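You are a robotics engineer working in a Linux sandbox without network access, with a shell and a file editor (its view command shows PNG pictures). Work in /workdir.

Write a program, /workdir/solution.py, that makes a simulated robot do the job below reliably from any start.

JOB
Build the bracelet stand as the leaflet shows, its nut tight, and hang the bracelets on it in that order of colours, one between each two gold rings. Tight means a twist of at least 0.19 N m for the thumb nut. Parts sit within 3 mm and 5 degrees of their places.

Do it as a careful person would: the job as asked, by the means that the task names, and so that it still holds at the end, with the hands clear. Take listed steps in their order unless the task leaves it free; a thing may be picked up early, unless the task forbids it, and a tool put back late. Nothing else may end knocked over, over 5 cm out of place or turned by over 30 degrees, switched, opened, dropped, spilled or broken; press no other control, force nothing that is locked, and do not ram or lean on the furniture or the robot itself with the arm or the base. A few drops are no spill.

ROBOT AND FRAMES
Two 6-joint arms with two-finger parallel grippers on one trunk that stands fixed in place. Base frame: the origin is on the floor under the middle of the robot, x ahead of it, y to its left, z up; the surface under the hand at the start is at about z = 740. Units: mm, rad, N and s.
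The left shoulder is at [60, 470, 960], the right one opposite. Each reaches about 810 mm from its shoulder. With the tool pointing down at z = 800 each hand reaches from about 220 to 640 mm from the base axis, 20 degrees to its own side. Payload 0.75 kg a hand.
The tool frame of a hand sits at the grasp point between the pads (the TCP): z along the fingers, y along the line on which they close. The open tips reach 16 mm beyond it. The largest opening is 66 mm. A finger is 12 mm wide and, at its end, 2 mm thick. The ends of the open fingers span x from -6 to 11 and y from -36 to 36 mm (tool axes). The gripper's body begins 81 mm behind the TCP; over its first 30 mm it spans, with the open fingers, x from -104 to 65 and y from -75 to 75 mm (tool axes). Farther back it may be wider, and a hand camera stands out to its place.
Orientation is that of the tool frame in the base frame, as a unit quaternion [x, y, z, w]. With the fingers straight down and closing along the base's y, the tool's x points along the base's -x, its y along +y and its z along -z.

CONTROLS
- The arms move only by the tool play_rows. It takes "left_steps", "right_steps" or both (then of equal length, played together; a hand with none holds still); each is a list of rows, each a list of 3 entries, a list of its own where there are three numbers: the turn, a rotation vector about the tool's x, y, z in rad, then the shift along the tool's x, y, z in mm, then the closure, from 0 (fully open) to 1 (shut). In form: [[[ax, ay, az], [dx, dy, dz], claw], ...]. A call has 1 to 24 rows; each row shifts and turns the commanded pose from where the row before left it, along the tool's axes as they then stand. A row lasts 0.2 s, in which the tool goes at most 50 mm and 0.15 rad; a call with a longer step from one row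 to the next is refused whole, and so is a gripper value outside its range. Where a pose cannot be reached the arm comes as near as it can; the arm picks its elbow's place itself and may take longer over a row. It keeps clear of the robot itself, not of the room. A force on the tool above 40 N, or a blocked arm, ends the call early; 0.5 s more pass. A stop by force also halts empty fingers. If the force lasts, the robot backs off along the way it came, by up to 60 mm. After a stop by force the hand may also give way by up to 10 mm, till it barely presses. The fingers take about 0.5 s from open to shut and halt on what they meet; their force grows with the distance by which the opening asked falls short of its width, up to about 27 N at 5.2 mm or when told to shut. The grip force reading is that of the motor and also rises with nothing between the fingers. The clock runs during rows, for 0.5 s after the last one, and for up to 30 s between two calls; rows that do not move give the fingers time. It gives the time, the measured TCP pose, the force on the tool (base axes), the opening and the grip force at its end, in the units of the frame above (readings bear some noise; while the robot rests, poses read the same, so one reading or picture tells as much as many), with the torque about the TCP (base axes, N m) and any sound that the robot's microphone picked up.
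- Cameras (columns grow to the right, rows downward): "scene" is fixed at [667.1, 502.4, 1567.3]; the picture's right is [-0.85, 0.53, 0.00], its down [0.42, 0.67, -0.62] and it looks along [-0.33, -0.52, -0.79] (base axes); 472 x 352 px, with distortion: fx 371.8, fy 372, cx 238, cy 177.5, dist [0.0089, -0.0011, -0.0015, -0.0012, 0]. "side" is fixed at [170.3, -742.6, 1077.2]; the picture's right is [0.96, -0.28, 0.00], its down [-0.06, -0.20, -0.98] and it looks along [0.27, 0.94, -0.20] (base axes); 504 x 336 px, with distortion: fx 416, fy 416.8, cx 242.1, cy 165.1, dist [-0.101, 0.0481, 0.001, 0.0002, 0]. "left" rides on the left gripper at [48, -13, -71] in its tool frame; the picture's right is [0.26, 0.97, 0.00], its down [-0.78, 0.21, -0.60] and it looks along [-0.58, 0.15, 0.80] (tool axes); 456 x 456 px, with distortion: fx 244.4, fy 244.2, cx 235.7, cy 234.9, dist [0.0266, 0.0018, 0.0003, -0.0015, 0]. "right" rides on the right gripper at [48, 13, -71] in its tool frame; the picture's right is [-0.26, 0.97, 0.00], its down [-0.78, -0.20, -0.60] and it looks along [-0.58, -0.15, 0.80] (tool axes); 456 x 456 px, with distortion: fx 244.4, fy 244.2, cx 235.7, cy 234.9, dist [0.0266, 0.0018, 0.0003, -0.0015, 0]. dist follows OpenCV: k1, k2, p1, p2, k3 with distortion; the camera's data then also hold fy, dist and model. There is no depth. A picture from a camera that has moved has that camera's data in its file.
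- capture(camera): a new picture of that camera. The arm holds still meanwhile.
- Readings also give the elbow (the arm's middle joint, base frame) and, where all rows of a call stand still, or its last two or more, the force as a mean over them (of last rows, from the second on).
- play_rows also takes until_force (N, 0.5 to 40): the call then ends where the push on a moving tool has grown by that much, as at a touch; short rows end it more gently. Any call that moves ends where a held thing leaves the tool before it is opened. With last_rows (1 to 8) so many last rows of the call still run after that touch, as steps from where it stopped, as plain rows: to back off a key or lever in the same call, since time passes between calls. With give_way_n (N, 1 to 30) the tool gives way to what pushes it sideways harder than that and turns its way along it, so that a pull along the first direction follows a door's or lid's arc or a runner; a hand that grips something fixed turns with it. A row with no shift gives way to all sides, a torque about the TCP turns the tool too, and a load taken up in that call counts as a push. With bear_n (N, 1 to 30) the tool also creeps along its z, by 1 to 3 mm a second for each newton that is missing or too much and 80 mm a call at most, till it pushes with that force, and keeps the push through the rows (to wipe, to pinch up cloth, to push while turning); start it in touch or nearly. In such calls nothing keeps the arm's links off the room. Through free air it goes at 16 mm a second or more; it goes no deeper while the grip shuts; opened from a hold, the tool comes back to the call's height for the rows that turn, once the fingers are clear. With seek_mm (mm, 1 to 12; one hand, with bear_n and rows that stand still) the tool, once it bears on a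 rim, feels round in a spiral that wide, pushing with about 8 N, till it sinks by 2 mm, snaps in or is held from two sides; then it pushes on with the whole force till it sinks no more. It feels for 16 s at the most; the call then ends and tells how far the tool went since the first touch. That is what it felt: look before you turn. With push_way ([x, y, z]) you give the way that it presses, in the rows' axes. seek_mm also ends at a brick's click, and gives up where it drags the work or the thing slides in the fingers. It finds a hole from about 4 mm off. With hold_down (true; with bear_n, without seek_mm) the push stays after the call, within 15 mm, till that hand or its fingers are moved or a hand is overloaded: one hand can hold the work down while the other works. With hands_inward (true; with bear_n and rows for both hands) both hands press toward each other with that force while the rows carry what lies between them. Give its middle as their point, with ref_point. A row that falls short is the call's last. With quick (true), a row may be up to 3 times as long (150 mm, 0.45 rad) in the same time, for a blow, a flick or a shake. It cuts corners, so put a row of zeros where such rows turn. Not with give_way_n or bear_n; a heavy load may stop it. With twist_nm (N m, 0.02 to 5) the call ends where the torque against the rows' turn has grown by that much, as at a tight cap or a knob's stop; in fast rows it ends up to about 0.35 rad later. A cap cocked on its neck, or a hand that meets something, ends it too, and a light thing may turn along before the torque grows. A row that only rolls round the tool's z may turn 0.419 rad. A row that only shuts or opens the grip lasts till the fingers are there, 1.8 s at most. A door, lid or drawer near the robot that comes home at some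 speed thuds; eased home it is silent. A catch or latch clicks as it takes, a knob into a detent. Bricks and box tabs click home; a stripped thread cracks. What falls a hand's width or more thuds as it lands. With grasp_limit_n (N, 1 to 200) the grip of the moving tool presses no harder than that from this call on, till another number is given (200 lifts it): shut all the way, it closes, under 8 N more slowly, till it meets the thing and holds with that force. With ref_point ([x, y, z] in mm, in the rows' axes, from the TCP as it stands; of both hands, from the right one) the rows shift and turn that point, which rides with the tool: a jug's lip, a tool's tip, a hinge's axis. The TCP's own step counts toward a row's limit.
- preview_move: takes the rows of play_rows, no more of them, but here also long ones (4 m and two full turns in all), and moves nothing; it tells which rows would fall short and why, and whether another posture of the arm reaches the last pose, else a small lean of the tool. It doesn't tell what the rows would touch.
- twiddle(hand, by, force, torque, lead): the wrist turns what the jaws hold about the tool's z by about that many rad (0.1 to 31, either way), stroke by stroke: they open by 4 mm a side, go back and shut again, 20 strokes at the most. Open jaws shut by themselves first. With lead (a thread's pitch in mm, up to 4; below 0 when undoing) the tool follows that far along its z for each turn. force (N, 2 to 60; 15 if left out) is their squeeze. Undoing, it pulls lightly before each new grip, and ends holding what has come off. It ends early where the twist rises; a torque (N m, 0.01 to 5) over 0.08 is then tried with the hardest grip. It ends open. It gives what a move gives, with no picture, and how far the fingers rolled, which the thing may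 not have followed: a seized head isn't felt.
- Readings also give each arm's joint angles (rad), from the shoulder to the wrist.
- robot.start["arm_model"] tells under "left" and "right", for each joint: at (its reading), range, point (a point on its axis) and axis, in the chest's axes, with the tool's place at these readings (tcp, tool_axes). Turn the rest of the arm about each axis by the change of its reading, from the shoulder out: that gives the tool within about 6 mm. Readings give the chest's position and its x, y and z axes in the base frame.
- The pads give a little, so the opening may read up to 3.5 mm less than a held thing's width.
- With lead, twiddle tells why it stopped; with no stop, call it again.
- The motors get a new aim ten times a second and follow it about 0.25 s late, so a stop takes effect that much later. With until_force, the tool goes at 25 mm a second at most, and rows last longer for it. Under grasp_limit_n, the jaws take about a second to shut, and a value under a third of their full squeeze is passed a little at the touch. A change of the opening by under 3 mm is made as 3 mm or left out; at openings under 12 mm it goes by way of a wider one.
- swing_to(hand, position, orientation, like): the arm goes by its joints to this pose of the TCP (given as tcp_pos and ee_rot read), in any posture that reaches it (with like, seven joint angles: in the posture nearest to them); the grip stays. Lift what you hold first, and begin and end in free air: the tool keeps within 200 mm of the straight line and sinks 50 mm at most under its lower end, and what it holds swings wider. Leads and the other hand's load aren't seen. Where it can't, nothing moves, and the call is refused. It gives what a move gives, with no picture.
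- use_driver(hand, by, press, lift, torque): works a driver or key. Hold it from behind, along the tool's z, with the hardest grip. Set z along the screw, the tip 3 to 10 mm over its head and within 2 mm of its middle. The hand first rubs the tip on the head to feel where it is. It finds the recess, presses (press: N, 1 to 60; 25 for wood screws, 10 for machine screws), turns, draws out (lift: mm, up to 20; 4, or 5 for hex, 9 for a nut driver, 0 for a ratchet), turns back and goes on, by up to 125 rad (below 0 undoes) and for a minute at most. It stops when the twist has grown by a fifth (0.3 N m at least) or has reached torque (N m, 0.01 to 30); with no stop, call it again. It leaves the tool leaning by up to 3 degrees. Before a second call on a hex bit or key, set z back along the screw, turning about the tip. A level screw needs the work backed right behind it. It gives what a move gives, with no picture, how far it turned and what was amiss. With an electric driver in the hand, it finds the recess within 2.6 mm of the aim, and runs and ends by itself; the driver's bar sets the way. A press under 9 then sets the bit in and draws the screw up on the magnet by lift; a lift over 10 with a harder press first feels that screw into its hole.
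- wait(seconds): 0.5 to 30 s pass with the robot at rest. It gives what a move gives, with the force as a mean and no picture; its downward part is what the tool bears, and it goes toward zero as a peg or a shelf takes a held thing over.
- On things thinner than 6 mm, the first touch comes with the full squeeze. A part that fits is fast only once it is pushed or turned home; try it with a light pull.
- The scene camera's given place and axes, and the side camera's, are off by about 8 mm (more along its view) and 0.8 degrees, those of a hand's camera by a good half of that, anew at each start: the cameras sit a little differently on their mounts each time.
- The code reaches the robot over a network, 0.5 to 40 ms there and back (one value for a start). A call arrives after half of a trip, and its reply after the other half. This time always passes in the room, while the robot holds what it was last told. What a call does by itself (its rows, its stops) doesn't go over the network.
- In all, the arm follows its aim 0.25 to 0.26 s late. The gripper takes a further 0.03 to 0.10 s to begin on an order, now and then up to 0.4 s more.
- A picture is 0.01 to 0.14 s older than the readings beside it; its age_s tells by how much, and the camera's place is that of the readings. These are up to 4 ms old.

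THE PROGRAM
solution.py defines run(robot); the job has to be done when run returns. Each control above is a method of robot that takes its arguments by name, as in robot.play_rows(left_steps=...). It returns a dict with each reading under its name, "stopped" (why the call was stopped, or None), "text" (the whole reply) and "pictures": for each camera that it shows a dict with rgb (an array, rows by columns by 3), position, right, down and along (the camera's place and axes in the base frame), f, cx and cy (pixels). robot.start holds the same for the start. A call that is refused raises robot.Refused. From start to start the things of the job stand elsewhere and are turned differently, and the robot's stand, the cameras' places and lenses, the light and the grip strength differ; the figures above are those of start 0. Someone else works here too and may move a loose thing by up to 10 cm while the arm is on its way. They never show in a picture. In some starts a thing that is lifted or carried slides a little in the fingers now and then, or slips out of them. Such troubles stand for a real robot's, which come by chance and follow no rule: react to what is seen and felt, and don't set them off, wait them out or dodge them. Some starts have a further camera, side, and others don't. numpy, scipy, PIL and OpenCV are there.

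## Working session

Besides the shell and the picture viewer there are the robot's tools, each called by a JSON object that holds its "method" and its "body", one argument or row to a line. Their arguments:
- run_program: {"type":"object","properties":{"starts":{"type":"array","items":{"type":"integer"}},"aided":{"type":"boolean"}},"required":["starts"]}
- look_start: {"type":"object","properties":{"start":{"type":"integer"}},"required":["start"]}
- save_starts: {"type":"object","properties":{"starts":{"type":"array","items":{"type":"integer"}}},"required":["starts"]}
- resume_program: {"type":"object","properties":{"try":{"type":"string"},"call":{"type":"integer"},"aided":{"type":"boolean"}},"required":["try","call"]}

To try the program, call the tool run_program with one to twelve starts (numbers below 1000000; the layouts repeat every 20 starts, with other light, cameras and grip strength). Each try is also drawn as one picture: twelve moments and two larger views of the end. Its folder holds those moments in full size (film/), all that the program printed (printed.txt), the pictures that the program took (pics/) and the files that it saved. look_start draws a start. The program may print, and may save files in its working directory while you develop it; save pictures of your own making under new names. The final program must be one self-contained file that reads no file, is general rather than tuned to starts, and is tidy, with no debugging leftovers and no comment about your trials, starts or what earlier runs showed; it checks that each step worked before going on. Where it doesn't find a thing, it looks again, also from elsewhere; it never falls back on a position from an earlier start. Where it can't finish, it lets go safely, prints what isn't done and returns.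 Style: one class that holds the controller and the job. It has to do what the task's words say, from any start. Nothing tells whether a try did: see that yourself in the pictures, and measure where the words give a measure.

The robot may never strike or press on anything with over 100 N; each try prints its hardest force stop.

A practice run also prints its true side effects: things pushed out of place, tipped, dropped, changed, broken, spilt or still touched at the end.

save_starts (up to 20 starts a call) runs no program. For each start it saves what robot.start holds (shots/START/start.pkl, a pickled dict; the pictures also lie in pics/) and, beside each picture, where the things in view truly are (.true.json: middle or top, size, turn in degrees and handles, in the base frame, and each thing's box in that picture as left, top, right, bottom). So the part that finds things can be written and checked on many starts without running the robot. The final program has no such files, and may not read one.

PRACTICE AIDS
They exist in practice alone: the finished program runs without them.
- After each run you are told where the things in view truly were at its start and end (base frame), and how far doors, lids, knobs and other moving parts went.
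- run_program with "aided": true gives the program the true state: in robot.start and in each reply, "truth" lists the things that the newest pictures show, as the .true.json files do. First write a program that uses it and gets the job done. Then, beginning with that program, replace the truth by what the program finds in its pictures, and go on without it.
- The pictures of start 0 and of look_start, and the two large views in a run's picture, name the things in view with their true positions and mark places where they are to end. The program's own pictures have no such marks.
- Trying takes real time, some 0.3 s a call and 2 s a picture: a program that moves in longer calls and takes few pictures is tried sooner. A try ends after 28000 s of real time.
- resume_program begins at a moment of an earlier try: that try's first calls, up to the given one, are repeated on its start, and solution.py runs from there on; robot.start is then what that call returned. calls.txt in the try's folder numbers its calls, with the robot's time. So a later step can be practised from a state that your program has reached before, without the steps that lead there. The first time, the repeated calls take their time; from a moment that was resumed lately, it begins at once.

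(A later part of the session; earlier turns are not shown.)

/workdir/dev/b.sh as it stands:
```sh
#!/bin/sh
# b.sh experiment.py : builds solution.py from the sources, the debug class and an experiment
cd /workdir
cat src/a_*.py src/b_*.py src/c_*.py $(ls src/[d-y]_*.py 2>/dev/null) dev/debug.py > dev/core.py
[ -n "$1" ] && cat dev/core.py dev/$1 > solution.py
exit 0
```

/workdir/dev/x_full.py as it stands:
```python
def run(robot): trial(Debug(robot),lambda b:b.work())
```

```bash
cd /workdir; sed -n 271,520p src/c_core.py
```

```text
        return fit.share > 0.6

    def capture(self, camera):
        return dict(self.robot.capture(camera=camera)['pictures'][camera], camera=camera + ' camera')

    def leeway(self, name, shift):
        """The covariance of a part's having moved by about shift, in the ways that are open to it."""
        if self.parent[name] in HANDS:
            lever = adjoint(inverse(self.value[name]) @ pose(PINCH))
            return lever @ IN_FINGERS @ lever.T * shift ** 2
        return spread(shift, shift * 80 / SHAPES[name].size) * (FLAT if name in self.lying else 1)

    def look(self, hand, *names, slack=1.):
        """Takes a picture and tracks the board, what stands of the stand, and the parts named, which
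        may have moved by about slack (mm). Tells for each whether it was found.

        If one is missing, it tries again in another order, and allows for more."""
        self.picture, before, tries = self.capture(hand), self.memory(), []
        for order, more in ((1, 0), (-1, 1), (1, 2), (-1, 6)):
            self.recall(before)
            for arm in HANDS:
                self.loosen(arm + ' sway', STRAIN * more)
            slacks = {'board': 0, 'foot': FOOT_PLAY * (1 + more), **dict.fromkeys(self.seats, 0),
                      **{name: self.leeway(name, slack + more) for name in names}}
            found = {name: self.track(self.picture, name, slacks[name], 0.42 + more / 60)
                     for name in list(slacks)[::order]}
            tries.append((sum(map(bool, found.values())), found, self.memory()))
            if False not in found.values():
                break
        _, found, best = max(tries, key=itemgetter(0))
        self.recall(best)
        for name in ('board', 'foot'):
            if found[name] is False and self.track(self.capture('scene'), name) is False:
                raise Lost(name)
        return found

    # ------------------------------------------------------------ moving

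    def play(self, hand, rows, **options):
        before = self.read_joints(hand)
        try:
            self.reading = self.robot.play_rows(**{hand + '_steps': rows}, **options)
        except self.robot.Refused as refusal:
            raise Mishap(str(refusal)) from refusal
        kept = 0.95 * np.exp(-norm(self.read_joints(hand) - before) / 0.5)
        self.fade(hand + ' sway', kept, None, SWAY)
        self.loosen(hand + ' zero', SWAY * (1 - kept ** 2) * 0.02)
        for name, seat in self.seats.items():
            self.fade(name, 0.8, *seat)
        if self.reading['stopped']:
            self.aim[hand] = self.read_pose(hand)
            raise Mishap(self.reading['stopped'])
        if 'out of reach' in self.reading['text']:
            q = self.read_joints(hand)
            self.aim[hand] = chain(hand, q - (self.lag_terms(hand, q, np.zeros(6)) * self.lag[hand]).sum(1))[0]
            raise Mishap('the arm fell short')

    def shake_up(self, hand):
        """Allows for the joints' giving way under a push."""
        self.loosen(hand + ' sway', STRAIN)

    def lag_terms(self, hand, q, way):
        torque = weight_torques(hand, q)
        return np.c_[np.ones(6), torque, -way, -way * abs(torque)]

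    def follow(self, hand, path, free=True, **options):
        """Leads an arm along a path of true joint angles, aiming past the joints' sag and play.

        After a move in free air, it learns from where the arm came to rest."""
        q = start = self.read_joints(hand)
        aimed = joint_angles(hand, self.aim[hand])
        steady, back = ((self.lag_terms(hand, q, np.full(6, way)) * self.lag[hand]).sum(1) for way in (0, -1))
        way = np.zeros(6) if aimed is None else np.clip((steady + aimed - q) / (back - steady), -1, 1)
        rows, closure, aim = [], 1 - self.opening[hand] / WIDEST, self.aim[hand]
        for true in path:
            last, q = q, true - self.joint_error(hand, true)
            way = np.clip(way + (q - last) / 0.0015, -1, 1)
            terms = self.lag_terms(hand, q, way)
            aimed = q - (terms * self.lag[hand]).sum(1)
            goal = chain(hand, aimed)[0]
            step = between(aim, goal)
            for left in range(int(max(norm(step[:3]) / 48, norm(step[3:]) / 0.145)) + 1, 0, -1):
                step = between(aim, goal) / left
                rows.append([step[3:].round(4).tolist(), step[:3].round(1).tolist(), closure])
                aim = aim @ motion(rows[-1][1] + rows[-1][0])
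        rows += [[[0, 0, 0], [0, 0, 0], closure]] * 2
        for first in range(0, len(rows), 24):
            self.play(hand, rows[first:first + 24], **options)
        self.aim[hand] = aim
        error = self.read_joints(hand) - q
        if free and abs(error).max() < 0.06:
            self.learn_lag(hand, terms, error, abs(way) == 1, norm(q - start))
        if self.touching[hand] or not free:
            self.shake_up(hand)
        self.touching[hand] = not free
        return error

    def learn_lag(self, hand, terms, error, slid, distance):
        doubt = self.lag_doubt[hand]
        doubt[:, 0, 0] += 0.003 ** 2 * min(distance, 1) + 0.0004 ** 2
        shared = np.einsum('jab,jb->ja', doubt, terms)
        gain = shared * (slid / ((shared * terms).sum(1) + 0.0022 ** 2))[:, None]
        self.lag[hand] += gain * error[:, None]
        doubt -= gain[:, :, None] * shared[:, None, :]

    @staticmethod
    def eased(steps):
        """Shares of a way that start and end gently, none more than 1 / steps from the last."""
        count = int(np.ceil(steps * 1.3)) + 1
        speed = np.minimum(np.sin(np.pi * (np.arange(count) + 0.5) / count), 0.6)
        return np.cumsum(speed) / speed.sum()

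    def trace(self, hand, tools, **options):
        """Moves the tool through poses that lie close together, one to a row."""
        path = [self.joints(hand)]
        for start, goal in zip([self.where(hand)] + tools, tools):
            parts = int(abs(reaching(hand, goal) - path[-1]).max() / 0.3) + 1
            path += [reaching(hand, start @ motion(between(start, goal) * (k + 1) / parts)) for k in range(parts)]
        if abs(np.diff(path, axis=0)).max() > 1:
            raise Mishap('a joint is at its limit')
        return self.follow(hand, path[1:], **options)

    def move(self, hand, *goals, step=10., **options):
        """Moves the tool on straight lines through poses."""
        tools = []
        for start, goal in zip((self.where(hand),) + goals, goals):
            way = between(start, goal)
            tools += [start @ motion(way * share)
                      for share in self.eased(max(norm(way[:3]), 250 * norm(way[3:])) / step)]
        return self.trace(hand, tools, **options)

    def set_opening(self, hand, opening, **options):
        self.opening[hand] = opening
        self.play(hand, [[[0, 0, 0], [0, 0, 0], 1 - opening / WIDEST]] * 3, **options)

    def obstacles(self, hand, but=(), postures=(None,)):
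        """The solids that an arm and its load have to keep clear of, with the other arm as it
        stands or in the given postures."""
        other = OTHER[hand]
        placed = [(thing, self.where(name), 0) for name, thing in self.shapes.items()
                  if self.parent[name] not in HANDS and name not in but]
        for q in postures:
            parts = self.arm(other, q)
            placed += [(thing, at, 3) for thing, at in parts]
            placed += [(self.shapes[name], parts[2][1] @ self.value[name], 0)
                       for name in self.held(other) if name not in but]
        return gather(placed + [(SURROUNDINGS, self.site, 0), (TRUNK, np.eye(4), 0)])

    def gaps(self, hand, q, solids, opening=None):
        """How far each finger, the palm and the forearm keep from the solids, at the joint angles q."""
        return np.array([gap(apply(at, thing.points), solids) for thing, at in self.arm(hand, q, opening)])

    def room(self, hand, q, solids):
        """How far an arm at the joint angles q, with its load, keeps from the solids."""
        loads = [gap(apply(chain(hand, q)[0] @ self.value[name], self.shapes[name].points), solids)
                 for name in self.held(hand)]
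        return min(loads + list(self.gaps(hand, q, solids)))

    def route(self, hand, nodes, solids, margin):
        """The shortest free way in joint space from the first posture to the second, by way of others."""
        rooms = [self.room(hand, q, solids) for q in nodes[:2]]
        lengths = norm((np.array(nodes)[:, None] - nodes) * JOINT_LEVERS, axis=2)
        costs, checked = lengths + 60, set()

        def clear(a, b):
            for share in self.random.permutation(np.linspace(0, 1, int(lengths[a, b] / 18) + 2)):
                ends = [rooms[k] - 2 + 0.1 * lengths[a, b] * far
                        for k, far in ((a, share), (b, 1 - share)) if k < 2]
                if self.room(hand, nodes[a] + share * (nodes[b] - nodes[a]), solids) < min([margin] + ends):
                    return False
            return True

        while True:
            previous = dijkstra(costs, indices=1, return_predecessors=True)[1]
            if previous[0] < 0:
                return None
            legs = [(0, previous[0])]
            while legs[-1][1] != 1:
                legs.append((legs[-1][1], previous[legs[-1][1]]))
            blocked = next((leg for leg in legs if leg not in checked and not clear(*leg)), None)
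            if blocked is None:
                return [nodes[a] + share * (nodes[b] - nodes[a]) for a, b in legs
                        for share in self.eased(lengths[a, b] / 38)]
            checked.update(legs[:legs.index(blocked)])
            costs[blocked] = costs[blocked[::-1]] = np.inf

    def travel(self, hand, goal):
        """Takes the tool to a pose through free air, round what is in the way."""
        solids, ends = self.obstacles(hand), (self.where(hand), goal)
        nodes = [self.joints(hand), reaching(hand, goal)]
        stops = [raised(end @ pose((0, 0, -back)), up) for end in ends
                 for back, up in ((50, 0), (0, 50), (70, 70), (160, 40), (60, 160), (160, 160))]
        stops += [pose((x, y * SIDE[hand], z), tool_axes(-20 * SIDE[hand], 35)) for x, y, z in
                  ((330, 330, 1080), (350, 160, 1090), (480, 280, 1080), (300, 200, 950))]
        for margin in (16, 14, 10, 6):
            postures = (joint_angles(hand, stop) for stop in stops)
            nodes += [q for q in postures if q is not None and self.room(hand, q, solids) > margin]
            path = self.route(hand, nodes, solids, margin)
            if path:
                return self.follow(hand, path)
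            stops = [end @ motion(self.random.normal(size=6) * (size, size, size, .2, .2, .2))
                     for end in ends for size in np.linspace(20, 120, 20)]
        raise Mishap('there is no free way')

    def park(self, hand):
        rest = pose((300, 340 * SIDE[hand], 1060), tool_axes(-20 * SIDE[hand], 25))
        if norm(between(self.where(hand), rest)) > 20:
            self.travel(hand, rest)

    def viewpoint(self, hand, target, heading, dip, distance, but=(), others=()):
        """A free tool pose from which the hand's camera sees the target points, if there is one.

        The line of sight should run toward heading and down by dip, in degrees. The other hand may
        go on to the poses others, of which the first is the one to be watched."""
        other, mount = OTHER[hand], self.value[hand + ' camera']
        postures = [joint_angles(other, tool) for tool in others] + [self.joints(other)]
        solids = self.obstacles(hand, postures=postures)
        screen = [(thing, self.where(name), -1.) for name, thing in self.shapes.items() if name not in but]
        screen += [(thing, at, 0) for thing, at in self.arm(other, postures[0])[2:]]
        picture, centre = self.robot.start['pictures'][hand], np.mean(target, axis=0)
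        options = product((0, -12, 12, -25, 25, -45, 45), (0, 10, -10, 22), (1, 1.2, 1.45, 1.8),
                          (8, 16, 24, 46, 58), (0, -20, 20))
        for dh, dd, far, off, sideways in sorted(options, key=lambda o: (
                abs(o[0]) + abs(o[1]) + 50 * o[2] + abs(o[4]) / 2 + abs(o[3] - 16) / 8)):
            sight = tool_axes(heading + dh, 90 - dip - dd)
            axes = sight @ turn(-sideways * DEG, 0, 0) @ turn(0, off * DEG, 0)
            eye = centre - sight[:, 2] * distance * far
            tool = pose(eye - axes @ mount[:3, 3], axes)
            q = joint_angles(hand, tool)
            if q is None or q[4] < 0.25 or spare_angle(q) < 0.04 or stretch(hand, tool) > 596 \
                    or not in_view(picture, apply(inverse(tool @ mount), target), 15).all():
                continue
            fingers = [(thing, at, 4) for thing, at in self.arm(hand, q)[:2]]
            if not hidden(eye, target, gather(screen + fingers)).any() and self.room(hand, q, solids) > 18:
                return tool
        return None

    def view(self, hand, *sight, **options):
        """Takes a hand to a viewpoint. Tells whether there is one."""
        if not self.held(hand) and self.opening[hand] < WIDEST:
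            self.set_opening(hand, WIDEST)
        tool = self.viewpoint(hand, *sight, **options)
        if tool is not None:
            self.travel(hand, tool)
        return tool is not None
```

```bash
cd /workdir; cat src/d_find.py src/e_hands.py
```

```text
    # ------------------------------------------------------------ finding

    def discover(self, picture, name, parent, guesses, least):
        """Tries a thing at each guess, a pose with its covariance, and keeps the best fit, if its
        share is above least. If there is none, nothing changes."""
        before, fits = self.memory(), []
        for guess in guesses:
            self.add(name, *guess, parent, SHAPES[name])
            fits.append((guess, self.fit(picture, name, 0)))
        self.recall(before)
        self.dbg = sorted([(round(float(f.share * f.count ** 0.3),2),round(float(f.share),2),round(f.count),g[0][:3,3].round().tolist()) for g,f in fits if f])[::-1]
        fits = [(guess, fit) for guess, fit in fits if fit and fit.share > least and fit.count > 16]
        if fits:
            (guess, doubt), fit = max(fits, key=lambda pair: pair[1].share * pair[1].count ** 0.3)
            self.add(name, guess, 4 * doubt, parent, SHAPES[name])
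            self.take_in(picture, name, fit)
            self.track(picture, name)
            self.say('FOUND', name, self.P(name, parent), self.dbg[:2])
        return bool(fits)

    def find_base(self, name, near):
        """Looks for the board or the foot near a pose, with the scene camera."""
        doubt = spread((35, 35, 1), (0.05, 0.05, 3)) if name == 'board' else spread((20, 20, 0.2), (0.1, 0.1, 10))
        steps = range(-100, 101, 50 if name == 'board' else 33)
        for yaws in ((0,), (-10, 10), (-30, 30), (-20, 20, -55, 55)):
            guesses = [(near @ pose((x, y, 0)) @ spun(yaw), doubt) for x, y, yaw in product(steps, steps, yaws)]
            if self.discover(self.capture('scene'), name, self.parent.get(name), guesses, 0.55):
                return
            for hand in HANDS:
                if 'board' in self.shapes and not any(map(self.progress, self.held(hand))):
                    self.park(hand)
        raise Mishap(f'the {name} is nowhere to be seen')

    def gold_spots(self, picture, name):
        """The places on and round the board where a picture shows gold that is nothing known."""
        x, y = np.mgrid[-200:220:3., -420:420:3.]
        camera = self.where(picture['camera'])
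        places = apply(self.where('board'), np.stack([x, y, np.interp(board_edge(x, y), (0, 25), (13, 1))], -1))
        seen = apply(inverse(camera), places)
        gold = pick(goldness(picture).astype(np.float32), project(picture, seen)) * in_view(picture, seen)
        some = gold > 0.1
        solids = self.screen(name, picture['camera'], margin=3)
        gold[some] *= ~hidden(camera[:3, 3], places[some], solids)
        gold[abs(board_edge(x, y)) < 7] *= 0.5
        gold = cv2.GaussianBlur(gold, (0, 0), 3.5)
        peaks = np.argwhere((gold == cv2.dilate(gold, np.ones((9, 9)))) & (gold > 0.12))
        return [(x[i, j], y[i, j]) for i, j in sorted(peaks, key=lambda ij: -gold[tuple(ij)])[:4]]

    def spot(self, picture, name):
        """Looks for the sleeve or the nut in a picture."""
        self.shapes.pop(name, None)
        half, yaws = (16, range(0, 90, 18)) if name == 'sleeve' else (11, [0])
        guesses = [guess for x, y in self.gold_spots(picture, name) for guess in resting_poses(x, y, half, yaws)]
        found = self.discover(picture, name, 'board', guesses, 0.45)
        self.lying.discard(name)
        if found and self.value[name][2, 2] > np.cos(2 * DEG):
            self.lying.add(name)
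        return found

    def scan(self, x, y):
        """Looks down on a place on the board with the nearer hand. Tells whether that can be done."""
        hand = 'left' if y >= 0 else 'right'
        target = apply(self.where('board'), corners(around(x, 55), around(y, 90), (30, 30))[::2])
        if abs(y) < 120:
            self.park(OTHER[hand])
        if not self.view(hand, target, -15 * SIDE[hand], 70, 260, but=self.shapes):
            return False
        self.look(hand)
        return True

    def search(self, name):
        """Looks for a loose part, first round its last place, then all over the board."""
        self.shapes.pop(name, None)
        last = self.relative(name, 'board')[0][:2, 3] if name in self.value else np.zeros(2)
        for places in ([last], *SURVEYS):
            for place in sorted(places, key=lambda xy: norm(xy - last)):
                if self.scan(*place) and self.spot(self.picture, name):
                    return
        raise Mishap(f'the {name} is nowhere to be seen')

    def inspect(self, name):
        """Takes a closer look at how a small part lies."""
        place = self.where(name)[:3, 3]
        hand = 'left' if self.value[name][1, 3] > -40 else 'right'
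        self.park(OTHER[hand])
        if self.view(hand, place + corners(14, 14, (8, 8)), -30 * SIDE[hand], 55, 150, but=(name,)):
            self.look(hand)
            if not self.spot(self.picture, name):
                self.search(name)

    def slot_colour(self, y):
        """The colour of the bracelet in a slot, as the latest picture shows it, or None."""
        camera = self.where(self.picture['camera'])
        ring = circle(RING_RADIUS, 1, 0, 60)
        beads = apply(self.where('board'), ring[ring[:, 2] > 5] + (RACK_X, y, RING_HEIGHT))
        seen = apply(inverse(camera), beads)
        clear = in_view(self.picture, seen) & ~hidden(camera[:3, 3], beads, self.screen(None, self.picture['camera']))
        if clear.sum() < 12:
            return None
        return np.median(pick(self.picture['rgb'], project(self.picture, seen[None, clear]))[0], axis=0)

    def survey(self):
        """Finds the board and everything on it, and gets to know the arms on the way."""
        for hand in HANDS:
            self.find_fingers(dict(self.robot.start['pictures'][hand], camera=hand + ' camera'))
        self.find_base('board', pose((490, 40, 740 - TABLE)))
        self.site = self.where('board')
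        for name, place in ON_BOARD.items():
            self.add(name, pose(place), spread((1, 1, 0.2), (0.3, 0.3, 1)), 'board', SHAPES[name])
        for name, y in zip(BAYS, SLOTS):
            self.add(name, pose((RACK_X, y, RING_HEIGHT)), RACKED, 'board', SHAPES[name])
        for hand in HANDS:
            self.park(hand)
            self.look(hand)
        for name in BAYS:
            self.shapes.pop(name)
        colours = {y: [] for y in SLOTS}
        for count, place in enumerate(SURVEYS[0] + SURVEYS[1]):
            missing = [name for name in ('sleeve', 'nut') if name not in self.shapes]
            if count >= 4 and not missing and all(colours.values()):
                break
            if self.scan(*place):
                for name in missing:
                    self.spot(self.picture, name)
                for y, seen in colours.items():
                    seen += [colour for colour in [self.slot_colour(y)] if colour is not None]
        self.site = self.where('board')
        if not all(colours.values()):
            raise Mishap('the bracelets cannot all be seen')
        hues = np.array([hue(np.median(colours[y], axis=0)) for y in SLOTS])
        self.say('HUES', hues.round())
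        misfit = abs((hues[:, None] - list(HUES.values()) + 180) % 360 - 180)
        for y, index in zip(SLOTS, linear_sum_assignment(misfit ** 2)[1]):
            name = list(HUES)[index]
            self.add(name, pose((RACK_X, y, RING_HEIGHT)), RACKED, 'board', SHAPES[name])

    # ------------------------------------------------------------ choosing how to hold

    def merit(self, hand, tools, opening, solids):
        """Rates tool poses by the room and the reach that they leave. Below 5 it gets tight."""
        postures = [joint_angles(hand, tool) for tool in tools]
        if any(q is None for q in postures) or abs(np.diff(postures, axis=0)).max(initial=0) > 3:
            return -np.inf
        worst = 16.
        for tool, q in zip(tools, postures):
            worst = min(worst, 606 - stretch(hand, tool),
                        2 + 80 * spare_angle(q),
                        *self.gaps(hand, q, solids, opening) * (2.2, 2.2, 1, 1))
            if worst < -2:
                return -np.inf
        slant = np.arccos(-tools[0][2, 2]) / DEG
        return worst + 2 * min(worst - 5, 0) - abs(slant - 55) / 15 - abs(postures[0] - NEUTRAL)[3:].sum() / 3

    def best_turn(self, hand, name, tool, width):
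        """How a part held with the tool so is best turned on its course: the merit and the turn."""
        base, solids = self.where(ONTO[name]), self.obstacles(hand, but=(name,), postures=())

        def rate(turned):
            tools = [base @ at @ turned @ tool for at in COURSES[name]]
            return self.merit(hand, tools + [tools[-1] @ pose((0, 0, -45))], width + 10, solids)

        return max(((rate(turned), turned) for turned in SYMMETRIES[name]), key=itemgetter(0))

    def best_taking(self, name, at, prospects, lift=45):
        """The best way to take a part that is at a pose: its merit, the hand and the hold.

        The prospects give each hand's and hold's merit for what comes after."""
        best = (-np.inf, None, None)
        for hand, after in prospects.items():
            solids = self.obstacles(hand, but=(name,), postures=() if lift else (None,))
            for (way, prospect), symmetry in product(zip(HOLDS[name], after), SYMMETRIES[name]):
                tool = at @ symmetry @ way.tool
                if max(prospect, 16 - DETOUR) - way.cost > best[0]:
                    merit = self.merit(hand, [tool, tool @ pose((0, 0, -26)), tool @ pose((0, 0, -55)),
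                                              raised(tool, lift)], way.opening, solids)
                    merit = max(min(merit, prospect) + merit / 10, merit - DETOUR) - way.cost
                    if merit > best[0]:
                        best = merit, hand, SimpleNamespace(**{**vars(way), 'tool': symmetry @ way.tool})
        return best

    def prospects(self, name, hands=HANDS):
        return {hand: [self.best_turn(hand, name, way.tool, way.width)[0] for way in HOLDS[name]] for hand in hands}

    # ------------------------------------------------------------ taking and placing

    def tool_for(self, name, at):
        """The tool pose that brings a held part to a pose."""
        return at @ inverse(self.value[name])

    def offset(self, name, at):
        """How far a part's origin is from that of a pose on its course."""
        return self.relative(name, ONTO[name])[0][:3, 3] - at[:3, 3]

    def progress(self, name):
        """The number of the next pose on a part's course, once it is on its mate. Before that, 0."""
        course = COURSES[name]
        mouth = MOUTHS[name][0] if name in MOUTHS else 2
        along = unit(course[1][:3, 3] - course[0][:3, 3])
        beyond = self.offset(name, course[mouth])
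        if beyond @ along < 2 or norm(np.cross(beyond, along)) > (12 if name in BAYS else 4):
            return 0
        return min(sum(self.offset(name, at) @ along > 0 for at in course), len(course) - 2 if name in BAYS else len(course) - 1)

    def watch(self, name, slack=0.5, hands=HANDS):
        """Looks at a part with each hand. If they can see its place, it has to be there."""
        seen = [self.look(hand, name, slack=slack)[name] for hand in hands]
        if False in seen and True not in seen:
            raise Lost(name)

    def close_in(self, hand, name, goal):
        """Corrects by sight till the tool is at the pose that the function goal gives."""
        for _ in range(3):
            self.look(hand, name)
            if norm(between(self.where(hand), goal())[:3]) < 1.5:
                return
            self.move(hand, goal(), step=3)

    def take(self, hand, name, way):
        """Brings the fingers round a part, shuts them and checks that they hold it."""
        def ready(distance=0):
            return self.where(name) @ way.tool @ pose((0, 0, -distance))

        self.set_opening(hand, way.opening)
        self.travel(hand, ready(55))
        for distance in (26, 0):
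            self.watch(name, 3 if distance else 1, [hand])
            if self.merit(hand, [ready(), ready(26)], way.opening, self.obstacles(hand, but=(name,))) < -25:
                raise Mishap(f'there is no room to take the {name}')
            self.move(hand, ready(distance + 24), ready(distance), step=8 if distance else 5)
        self.close_in(hand, name, ready)
        self.set_opening(hand, 0)
        if not way.width - 5 < self.width(hand) < way.width + 2:
            raise Mishap(f'the fingers missed the {name}')
        self.shake_up(hand)
        self.touching[hand] = True
        self.attach(name, hand)
        self.loosen(name, spread(1, 160 / SHAPES[name].size))
        self.look(hand, name)

    def release(self, hand, name, onto):
        self.attach(name, onto)
        self.set_opening(hand, min(self.width(hand) + 20, WIDEST))
        self.shake_up(hand)
        self.loosen(name, spread(1, 120 / SHAPES[name].size))

    def withdraw(self, hand):
        """Draws a hand back along its fingers, as far as the joints allow."""
        goals = [self.where(hand) @ pose((0, 0, -distance)) for distance in (45, 35, 25, 15)]
        self.move(hand, next((goal for goal in goals if joint_angles(hand, goal) is not None), goals[-1]), step=8)

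    def pick_up(self, name):
        lift = 0.1 if self.progress(name) else 45
        if name in ('sleeve', 'nut') and self.parent[name] == 'board':
            self.inspect(name)
        merit, hand, way = self.best_taking(name, self.where(name), self.prospects(name), lift)
        if hand is None:
            raise Mishap(f'the {name} lies where no hand can take it')
        self.say('PICK', name, hand, round(merit, 1), (self.where(name) @ way.tool)[:3, 2] * 10, self.P(name, 'board'))
        self.park(OTHER[hand])
        self.take(hand, name, way)
        self.move(hand, raised(self.where(hand), lift), step=5)
        self.look(hand, name, slack=3)

    def hand_over(self, name):
        giver = self.parent[name]
        taker = OTHER[giver]
        self.travel(giver, pose((370, 45 * SIDE[giver], 1040), tool_axes(-90 * SIDE[giver], 65)))
        self.look(giver, name, slack=3)
        merit, _, way = self.best_taking(name, self.where(name), self.prospects(name, [taker]), lift=0)
        if way is None:
            raise Mishap(f'the {name} cannot be handed over')
        self.say('OVER', name, round(merit, 1), (self.where(name) @ way.tool)[:3, 2] * 10)
        self.take(taker, name, way)
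        self.set_opening(giver, way.opening)
        self.withdraw(giver)
        self.park(giver)
        self.look(taker, name, slack=3)

    def put_down(self, name):
        """Lays a part where it can be taken again in a way that suits its course."""
        hand, prospects, board = self.parent[name], self.prospects(name), self.where('board')
        solids, options = self.obstacles(hand, but=(name,), postures=()), []
        places = [pose((x, y, 8)) for x, y in product(range(-120, 121, 15), range(-270, 271, 15))
                  if gap(apply(board, circle(25, 2, 16, 8) + (x, y, 0)), solids) > 10]
        for index in self.random.permutation(len(places) * 12):
            at = board @ places[index // 12] @ spun(30 * index)
            tool = self.tool_for(name, at)
            if self.merit(hand, [tool, raised(tool, 30), tool @ pose((0, 0, -45))], self.width(hand) + 20, solids) > 2:
                options.append((self.best_taking(name, at, prospects)[0], inverse(board) @ at))
                if options[-1][0] > 7 - len(options) / 8:
                    break
        best = max(options, key=itemgetter(0), default=(0, None))
        if best[1] is None:
            raise Mishap(f'there is no place to lay the {name}')
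        self.say('PUT', name, best[0], best[1][:3, 3])
        self.travel(hand, self.tool_for(name, board @ raised(best[1], 30)))
        for height in (8, 0):
            self.look(hand, name)
            self.move(hand, self.tool_for(name, self.where('board') @ raised(best[1], height)), step=4, free=height > 0)
        self.release(hand, name, 'board')
        self.withdraw(hand)
        self.look(hand, name, slack=3)

    def fetch(self, name):
        """Gets a part into a hand that can bring it to its place.

        Gives that hand, and a function that tells the tool's pose for a pose on the part's course."""
        for least in (0, -4, -8, -8):
            if self.parent[name] not in HANDS:
                self.pick_up(name)
            hand = self.parent[name]
            if self.progress(name):
                now = self.relative(name, ONTO[name])[0]
                merit, turned = 1, min(SYMMETRIES[name], key=lambda spin: norm(between(spin, now)[3:]))
            else:
                merit, turned = self.best_turn(hand, name, inverse(self.value[name]), self.width(hand))
            self.say('TURN', name, hand, round(merit, 1), 'width', self.width(hand), 'yaw', round((yaw_of(turned, 1) + 45) % 90 - 45))
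            if merit > least:
                return hand, lambda at: self.tool_for(name, self.where(ONTO[name]) @ at @ turned)
            if name in BAYS:
                self.hand_over(name)
            else:
                self.put_down(name)
        raise Mishap(f'no hand can bring the {name} to its place')
```

```bash
cd /workdir; cat src/f_job.py; cat dev/debug.py
```

```text
    # ------------------------------------------------------------ the steps

    def insert(self, hand, name, tool, mouth):
        """Feels a held part into its mate with light, circling touches. At the mouth the two just meet."""
        def above(height, aside=(0, 0)):
            return tool(pose((*aside, height)) @ mouth)

        for attempt in range(10):
            for _ in range(4):
                self.move(hand, above(8), step=4, free=not self.touching[hand])
                self.watch(name)
                self.move(hand, above(3.5), step=3)
                self.watch(name)
                if norm(self.offset(name, mouth)[:2]) < 1.3:
                    break
            self.say('HOVER', name, self.P(name, ONTO[name]))
            aside = self.random.normal(size=2) * 0.1 * attempt
            spiral = [above(2.5 - 0.4 * k, aside + 0.12 * k * turn(0, 0, 0.9 * k)[0, :2]) for k in range(17)]
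            self.trace(hand, spiral + [above(-5, aside)], free=False)
            self.watch(name)
            self.say('PECK', name, self.P(name, ONTO[name]))
            if self.offset(name, mouth)[2] < -2.2:
                return
        raise Mishap(f'the {name} does not go in')

    def observe(self, hand, name, tools):
        """Has the free hand watch from the side where a part meets its mate, clear of the poses
        through which the working hand will go."""
        _, target, widest, dip, distance = MOUTHS[name]
        heading = SIDE[hand] * np.clip(90 + SIDE[hand] * yaw_of(tools[0], 2), 20, widest)
        if not self.view(OTHER[hand], apply(self.where(ONTO[name]), target), heading, dip, distance,
                         but=(name, 'post', 'bar'), others=tools):
            self.park(OTHER[hand])
            self.say('NO OBSERVER')
        self.say('OBSERVER', self.where(OTHER[hand])[:3, 3], self.where(OTHER[hand])[:3, 2] * 10)

    def bring(self, name):
        """Fetches a part and starts it onto its mate, while the free hand watches from the side.

        Gives the hand, and the function for the tool's poses."""
        hand, tool = self.fetch(name)
        course, mouth = COURSES[name], MOUTHS[name][0]
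        started = self.progress(name)
        if not started:
            self.travel(hand, tool(course[0]))
            self.look(hand, name, slack=3)
        self.observe(hand, name, [tool(at) for at in course[mouth:] + course[:mouth]])
        self.watch(name, slack=3)
        if not started:
            for at in course[1:mouth]:
                self.move(hand, tool(at), step=5)
                self.watch(name)
            self.insert(hand, name, tool, course[mouth])
        return hand, tool

    def mount(self, name):
        """Puts the post into the foot, or the sleeve or the bar onto the post."""
        hand, tool = self.bring(name)
        seat = COURSES[name][-1]
        for at in COURSES[name][self.progress(name):-1]:
            self.move(hand, tool(at), step=5, free=False)
            self.watch(name)
        for push in (1, 2, 3, 3):
            self.move(hand, tool(raised(seat, -push)), step=4, free=False)
            self.watch(name)
            self.say('SEAT', name, self.P(name, ONTO[name]))
            if self.offset(name, seat)[2] < 2:
                break
        self.release(hand, name, ONTO[name])
        self.watch(name)
        self.withdraw(hand)
        self.watch(name)
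        self.say('LEFT', name, self.P(name, ONTO[name]))
        if norm(self.offset(name, seat)) > 3.5:
            raise Mishap(f'the {name} does not sit in its place')
        self.settle(name)

    def settle(self, name):
        """From now on a part is known to be in its seat, but for the play of the joints."""
        rest = COURSES[name][-1]
        self.add(name, rest, POST_PLAY if name == 'post' else spread(0.4, 1), ONTO[name])
        if name == 'post':
            self.seats = {'post': (rest, POST_PLAY)}
        if name == 'bar':
            lever = adjoint(inverse(rest))
            self.seats = {'bar': (self.seats['post'][0] @ rest, lever @ POST_PLAY @ lever.T),
                          'post': (inverse(rest), spread((0.5, 0.5, 0.1), (0.1, 0.1, 2)))}
            self.attach('sleeve', 'foot')
            self.add('bar', *self.seats['bar'], 'foot')
            self.add('post', *self.seats['post'], 'bar')

    def start_nut(self, name):
        """Sets the nut on its stud and gives it a first turn."""
        hand, tool = self.bring(name)
        self.trace(hand, [tool(pose((0, 0, 32.5)) @ spun(-70 * share)) for share in self.eased(9)], free=False)
        self.watch(name)
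        self.release(hand, name, 'bar')
        self.withdraw(hand)
        self.watch(name)
        self.say('LEFT', name, self.P(name, ONTO[name]))
        if not self.progress(name):
            raise Mishap('the nut is not on its stud')

    def nut_tool(self, yaw, pitch):
        """The tool pose with the fingertips a little past the middle of the nut on its stud."""
        return pose(self.where('nut')[:3, 3]) @ pinching((0, 0, 4), yaw, pitch) @ pose((0, 0, 5.5))

    def attend_nut(self):
        """Puts the hand that can turn farthest round the nut, and has the other watch.

        Gives that hand, the first and the last yaw of its clockwise stroke, and its pitch."""
        strokes = []
        for hand, pitch in product(HANDS, (50, 56, 62)):
            solids, first = self.obstacles(hand, but=('nut', 'post'), postures=()), None
            for yaw in range(130, -131, -5):
                if self.merit(hand, [self.nut_tool(yaw + 5, pitch), self.nut_tool(yaw, pitch)], 44, solids) < 3:
                    first = None
                else:
                    first = yaw + 5 if first is None else first
                    strokes.append((hand, first, yaw, pitch))
        if not strokes:
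            raise Mishap('no hand can get at the nut')
        hand, first, last, pitch = max(strokes, key=lambda s: min(s[1] - s[2], 115) - s[3] / 2)
        self.say('STROKE', hand, first, last, pitch)
        tools = [self.nut_tool(first + (last - first) * share, pitch) for share in (0.5, 0, 0.25, 0.75, 1)]
        self.observe(hand, 'nut', tools)
        self.set_opening(hand, 44)
        self.travel(hand, tools[0] @ pose((0, 0, -40)))
        for distance in (20, 0):
            self.watch('nut')
            self.move(hand, self.nut_tool((first + last) / 2, pitch) @ pose((0, 0, -distance)), step=6)
        return hand, first, last, pitch

    def swing(self, hand, yaw, pitch, step=7.5, **options):
        """Turns a hand about the nut, by up to step degrees to a row."""
        along = self.where(hand)[:3, 2]
        now = np.array([np.arctan2(along[1], along[0]), np.arccos(-along[2])]) / DEG
        way = (yaw, pitch) - now
        self.trace(hand, [self.nut_tool(*now + way * share) for share in self.eased(norm(way) / step)], **options)

    def grip_nut(self, hand, yaw, pitch):
        """Swings the open fingers round the nut to a yaw, and shuts them."""
        height = max(self.value['nut'][2, 3] - 0.2, NUT_SEAT)
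        self.add('nut', pose((0, 0, height)), spread((0.6, 0.6, 0.3), 1), 'bar')
        self.swing(hand, yaw, pitch)
        self.look(OTHER[hand], 'nut', slack=0.5)
        self.close_in(hand, 'nut', lambda: self.nut_tool(yaw, pitch))
        self.set_opening(hand, 0)
        if self.width(hand) < 15:
            raise Lost('nut')

    def let_nut_go(self, hand):
        self.set_opening(hand, 44)
        self.shake_up(hand)

    def stroke(self, hand, first, last, pitch, limit):
        """Grips the nut, turns it and lets it go. Tells whether its twist reached the limit."""
        self.grip_nut(hand, first, pitch)
        try:
            self.swing(hand, last, pitch, (first - last) / 15, free=False, twist_nm=limit)
        except Mishap as stop:
            if 'torque grew' not in str(stop) and 'left the tool' not in str(stop):
                raise
        reached = 'torque grew' in str(self.reading['stopped'])
        self.let_nut_go(hand)
        return reached

    def tighten(self, name):
        """Runs the nut down in long strokes, then turns it slowly till it has twice withstood the twist
        that is asked for. The joints' friction comes on top of the limit, so it may be lowered a little
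        where the fingers have been slipping for long."""
        if self.parent[name] != 'bar':
            self.start_nut(name)
        hand, first, last, pitch = self.attend_nut()
        middle, slow, withstood = (first + last) / 2, 0, 0
        for _ in range(3000 // (first - last) + 16):
            if self.value[name][2, 3] > NUT_SEAT + 0.6:
                reached = self.stroke(hand, first, last, pitch, TIGHT)
            else:
                slow += 1
                limit = np.interp(slow, (9, 14), (TIGHT, 0.15))
                reached = self.stroke(hand, min(middle + 30, first), max(middle - 30, last), pitch, limit)
            withstood += reached and self.value[name][2, 3] < NUT_SEAT + 1
            self.say('stroke', reached, slow, self.P(name, 'bar')[2], self.P('bar', 'foot')[5], self.P('foot', 'board')[5], self.T())
            if withstood == 2:
                return self.straighten(hand, middle, pitch)
        raise Mishap('the nut is not tight')

    def askew(self):
        """How far the stand leans or is twisted within the play of its joints. 1 is too much."""
        error = between(self.seats['bar'][0], self.value['bar'])
        return max(norm(error[:2]) / 1.6, abs(error[5]) / DEG / 2)

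    def straighten(self, hand, yaw, pitch):
        """Sets the stand upright and square by its nut, round which the open fingers are."""
        for _ in range(3):
            self.watch('nut')
            self.say('ASKEW', self.P('bar', 'foot'))
            if self.askew() < 1:
                break
            self.grip_nut(hand, yaw, pitch)
            for _ in range(3):
                self.watch('nut')
                if self.askew() > 0.4:
                    upright = self.where('foot') @ self.seats['bar'][0]
                    self.move(hand, upright @ self.relative(hand, 'bar')[0], step=2, free=False)
            self.let_nut_go(hand)
        self.withdraw(hand)

    def misplaced(self, name):
        """How far a bracelet is off the middle of its bay, or off square. 1 is too much."""
        skew = np.arccos(min(abs(self.relative(name, 'bar')[0][1, 1]), 1)) / DEG
        return max(norm(self.offset(name, COURSES[name][-1])) / 2.7, skew / 4.3)

    def thread(self, name):
        """Leads a bracelet along the bar to its bay, and lets it down there."""
        hand, tool = self.fetch(name)
        course = COURSES[name]
        started = self.progress(name)
        if not started:
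            self.travel(hand, tool(course[0]))
        for at in course[max(started, 1):-1]:
            self.look(hand, name, slack=2)
            self.move(hand, tool(at), step=6)
        self.close_in(hand, name, lambda: tool(course[-2]))
        self.move(hand, tool(course[-1]), step=3, free=False)
        self.look(hand, name, slack=2)
        self.release(hand, name, 'bar')
        self.withdraw(hand)
        seen = self.look(hand, name, slack=3)[name]
        self.say('HUNG', name, seen, self.offset(name, course[-1]), self.skew(name), self.P('bar', 'foot')[5], self.T(name))
        if not seen or norm(self.offset(name, course[-1])) > 8:
            raise Mishap(f'the {name} bracelet does not hang in its bay')

    def hang(self, name):
        for _ in range(3):
            self.thread(name)
            if self.misplaced(name) < 1:
                return

    def check(self, _):
        """Looks the finished stand over from both sides, and puts right what has shifted."""
        for hand in HANDS:
            self.view(hand, apply(self.where('bar'), corners(10, 110, 30)), -45 * SIDE[hand], 25, 260, but=self.shapes)
        for hand in HANDS:
            self.look(hand, *BAYS, slack=2)
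        self.say('CHECK', self.P('bar', 'foot'), [(self.offset(name, COURSES[name][-1]).round(1).tolist(), self.skew(name)) for name in BAYS])
        for name in BAYS:
            if self.misplaced(name) > 1.1:
                self.thread(name)
        if self.askew() > 1:
            hand, first, last, pitch = self.attend_nut()
            self.straighten(hand, (first + last) / 2, pitch)

    def work(self):
        self.survey()
        self.mark('survey')
        self.steps()

    def clear_off(self, hand):
        """Opens an empty hand and draws it back from whatever is near."""
        self.set_opening(hand, min(max(self.opening[hand], self.width(hand) + 20), WIDEST))
        if self.room(hand, self.joints(hand), self.obstacles(hand)) < 15:
            with suppress(Mishap):
                self.withdraw(hand)

    def recover(self, trouble):
        """Gets the empty hands clear after a mishap, and forgets the place of what has gone missing."""
        for hand in HANDS:
            for name in self.held(hand):
                if self.width(hand) < 3:
                    self.attach(name, 'board')
                    self.shapes.pop(name)
            if not self.held(hand):
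                self.clear_off(hand)
        if isinstance(trouble, Lost) and trouble.name in ('board', 'foot'):
            self.find_base(trouble.name, self.value[trouble.name])
        elif isinstance(trouble, Lost) and self.parent[trouble.name] not in HANDS:
            self.shapes.pop(trouble.name, None)

    def persist(self, step, name):
        """Tries a step till it has worked, with a new look at things after each mishap."""
        trouble = None
        for attempt in range(8):
            try:
                if trouble:
                    self.recover(trouble)
                for part in self.done + [name]:
                    if part not in self.shapes:
                        self.search(part)
                return step(name)
            except Mishap as mishap:
                trouble = mishap
                self.say('TROUBLE', name, trouble, [f.name + ':' + str(f.lineno) for f in traceback.extract_tb(trouble.__traceback__)][1:])
                self.mark(f'trouble_{name}{attempt}')
        raise trouble

    def steps(self):
        steps = [(self.mount, 'post'), (self.mount, 'sleeve'), (self.mount, 'bar'), (self.start_nut, 'nut'),
                 (self.tighten, 'nut'), *[(self.hang, name) for name in BAYS], (self.check, 'foot')]
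        for step, name in steps[len(self.done):]:
            self.persist(step, name)
            self.done.append(name)
            self.mark(name + str(len(self.done)))
        for hand in HANDS:
            self.park(hand)

# ---- development only
import zlib, pickle, time, traceback, os
T0=time.time()
np.set_printoptions(linewidth=200,suppress=True,precision=1)
def overlay(b,picture,fits):
    im=picture['rgb'].copy(); im=cv2.resize(im,None,fx=2,fy=2,interpolation=cv2.INTER_CUBIC); y=14
    for name,fit in fits:
        if name!='fingers' and name in b.shapes:
            at=b.relative(name,picture['camera'])[0]
            P=b.visible_contour(picture,name,at,b.screen(name,picture['camera']))[0]
            for u in project(picture,apply(at,P))*2+.5: cv2.circle(im,(int(round(u[0])),int(round(u[1]))),1,(0,255,0) if fit and fit.share>.42 else (255,0,0),-1)
        if fit: cv2.putText(im,'%s %.2f n%d s%.0f'%(name,fit.share,fit.count,getattr(fit,'surprise',0)),(4,y),0,.55,(255,255,0),1); y+=18
    return im
class Counted:
    def __init__(s,robot): s.r=robot; s.start=robot.start; s.calls=0; s.Refused=robot.Refused
    def __getattr__(s,n):
        def f(**k):
            s.calls+=1; return getattr(s.r,n)(**k)
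        return f
def resume(robot,path):
    st=pickle.load(open(os.path.dirname(path)+'/start.pkl','rb')); d=pickle.loads(zlib.decompress(open(path,'rb').read())); b=object.__new__(Debug); b.__dict__.update(d)
    b.shapes={n:SHAPES[n] for n in d['names']}; b.fits=[]; b.pic=None; b.moves=[]; b.t0=time.process_time()
    b.robot=Counted(robot); b.robot.start=st; b.robot.calls=d['calls']
    print('resumed at',d['calls'],b.reading['clock'],robot.start.get('clock')); return b
class Debug(StandBuilder):
    loud=False; cap=2200; real=6000
    def mark(s,name):
        s.flush(); s.calls=s.robot.calls; s.say('MARK',name,'call',s.calls); open(name+'.mark','wb').write(zlib.compress(s.state()))
        if not os.path.exists('start.pkl'): pickle.dump(s.robot.start,open('start.pkl','wb'))
    def __init__(s,robot):
        if hasattr(robot,'Refused'): robot=Counted(robot)
        s.n=0; s.fits=[]; s.pic=None; s.truth={}; s.moves=[]; s.t0=time.process_time(); s.keep=True
        super().__init__(robot)
        for o in robot.start.get('truth',[]): s.truth[o['name']]=o
    def say(s,*a):
        s.note(*a)
        if s.loud or a[0] in ('LOST','TROUBLE'): print('[%6.1f]'%s.reading['clock'],*a)
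    def note(s,*a): print('[%6.1f]'%s.reading['clock'],*a,file=open('log.txt','a'))
    def note_fit(s,picture,name,fit): s.fits.append((name,fit))
    def state(s): return pickle.dumps({k:v for k,v in s.__dict__.items() if k not in('robot','fits','pic','moves','shapes','reading','picture')}|{'names':list(s.shapes),'reading':{k:v for k,v in s.reading.items() if k!='pictures'}})
    def flush(s):
        if s.pic is not None:
            cv2.imwrite('o%03d.jpg'%s.n,overlay(s,s.pic,s.fits)[...,::-1],[cv2.IMWRITE_JPEG_QUALITY,60])
            s.note('  pic',s.n,s.pic['camera'][:5],' '.join('%s:%.2f/%d/%.0f,%.0f'%(n,f.share,f.count,getattr(f,'surprise',0),getattr(f,'surprise2',0)) for n,f in s.fits if f))
        s.pic=None; s.fits=[]
    def capture(s,camera):
        if s.reading['clock']>s.cap or time.time()-T0>s.real: raise TimeoutError('cap')
        s.flush(); r=s.robot.capture(camera=camera); s.n+=1
        s.pic=dict(r['pictures'][camera],camera=camera+' camera'); s.truths=r.get('truth') or []
        for o in s.truths: s.truth[o['name']]=o
        if s.keep: pickle.dump((dict(s.pic,rgb=cv2.imencode('.jpg',s.pic['rgb'],[cv2.IMWRITE_JPEG_QUALITY,97,cv2.IMWRITE_JPEG_SAMPLING_FACTOR,cv2.IMWRITE_JPEG_SAMPLING_FACTOR_444])[1]),zlib.compress(s.state(),1),s.truths),open('p%03d.pkl'%s.n,'wb'))
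        return s.pic
    def look(s,hand,*a,**k):
        r=super().look(hand,*a,**k); s.flush(); return r
    def play(s,hand,rows,**o):
        s.flush()
        try: super().play(hand,rows,**o)
        finally:
            t=s.reading['text']
            for line in t.split('\n'):
                if not line.startswith(('left_','right_','clock','chest','stops so far','left joints allow','right joints allow')): s.say('  TEXT',line)
    def follow(s,hand,path,**o):
        e=super().follow(hand,path,**o); q=s.read_joints(hand); d=chain(hand,q)[0][:3,3]-chain(hand,q-e)[0][:3,3]
        s.moves.append((hand,q,e,o)); s.note('  move',hand[0],len(path),s.where(hand)[:3,3].round(),'e',(e*1000).round(),d,'F',s.reading[hand+'_force']); return e
    def P(s,n,base): return np.round(between(np.eye(4),s.relative(n,base)[0])/[1,1,1,DEG,DEG,DEG],2).tolist()
    def skew(s,n):
        a=s.relative(n,'bar')[0][:3,1]; a=a*np.sign(a[1]); return [round(float(-a[0]/DEG),1),round(float(a[2]/DEG),1)]
    def T(s,n=None):
        T=s.reading.get('truth') or getattr(s,'truths',[])
        if not T: return ''
        if n:
            o=min((o for o in T if o['name']=='bead bracelet'),key=lambda o:norm(o['centre']-s.where(n)[:3,3]),default={}); return 'true',o.get('centre'),o.get('yaw'),o.get('tilt'),s.truth.get('velvet bar',{}).get('yaw')
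        return 'true',[s.truth.get(n,{}).get('yaw') for n in('thumb nut','velvet bar','square post','marble foot')]
    def cheat(s):
        B=np.array(s.truth['bracelet board']['centre']); s.add('board',pose((B[0],B[1],752)),spread((3,3,1),(.1,.1,.5)),None,SHAPES['board'])
        for n,p in ON_BOARD.items(): s.add(n,pose(p),spread((1,1,.2),(.3,.3,1)),'board',SHAPES[n])
        for n,t in (('sleeve','square sleeve'),('nut','thumb nut')):
            o=s.truth[t]; s.add(n,inverse(s.where('board'))@pose(o['centre'],turn(0,0,o['yaw']*DEG)),spread((2,2,.5),(1,1,3)),'board',SHAPES[n])
        for n,y in zip(('blue','red','green','yellow','purple','orange'),SLOTS): s.add(n,pose((RACK_X,y,40)),spread((1.5,1,1),(3,8,2)),'board',SHAPES[n])
    def show(s,*names,base='board'):
        for n in names: s.say(n,'in',base,np.round(between(np.eye(4),s.relative(n,base)[0])/[1,1,1,DEG,DEG,DEG],2).tolist(),'sd',np.round(np.sqrt(np.diag(s.doubt(n,base)))/[1,1,1,DEG,DEG,DEG],2).tolist())
def restore(path,cls=None):
    pic,state,truth=pickle.load(open(path,'rb')); pic['rgb']=cv2.imdecode(pic['rgb'],1); d=pickle.loads(zlib.decompress(state)); b=object.__new__(cls or Debug); b.__dict__.update(d)
    b.shapes={n:SHAPES[n] for n in d['names']}; b.fits=[]; b.pic=None; b.truths=truth
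    return b,pic

def begin(robot):
    b=Debug(robot)
    for h in HANDS: b.find_fingers(dict(robot.start['pictures'][h],camera=h+' camera'))
    b.capture('scene'); b.pic=None
    b.cheat(); return b
def trial(b,job):
    try: job(b)
    except Exception as e: print('FAILED',repr(e),[f.name+':'+str(f.lineno) for f in traceback.extract_tb(e.__traceback__)])
    b.flush(); pickle.dump(b.moves,open('moves.pkl','wb')); print('cpu',time.process_time()-b.t0)
def survey(b):
    B=b.where('board')
    for h in HANDS: b.look(h)
    for h in HANDS:
        b.view(h,apply(B,[(20,100*SIDE[h],20)]),-35*SIDE[h],55,290)
        b.view(h,apply(B,[(60,30*SIDE[h],20)]),-45*SIDE[h],35,220)
        b.park(h)
def resume_snap(robot,path):
    calls=int([l for l in open(os.path.dirname(path)+'/calls.txt') if 'capture' in l][int(path[-7:-4])-1].split()[0])
    b,pic=restore(path); b.moves=[]; b.t0=time.process_time(); b.robot=Counted(robot); b.robot.start=pickle.load(open(os.path.dirname(path)+'/start.pkl','rb')); b.robot.calls=calls
    print('resumed at',calls,b.reading['clock'],robot.start.get('clock')); return b
```

```bash
cd /workdir; for d in runs/038_*; do rm -rf $d/pics $d/*.pkl $d/o*.jpg $d/film; done; du -sh runs; sh dev/b.sh x_full.py; python -c "import solution"; nproc; free -g; df -h /workdir | tail -1
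```

```text
41M	runs
2
               total        used        free      shared  buff/cache   available
Mem:               3           0           3           0           0           3
Swap:              0           0           0
/dev/vda        252G  1.6G   80G   2% /
```

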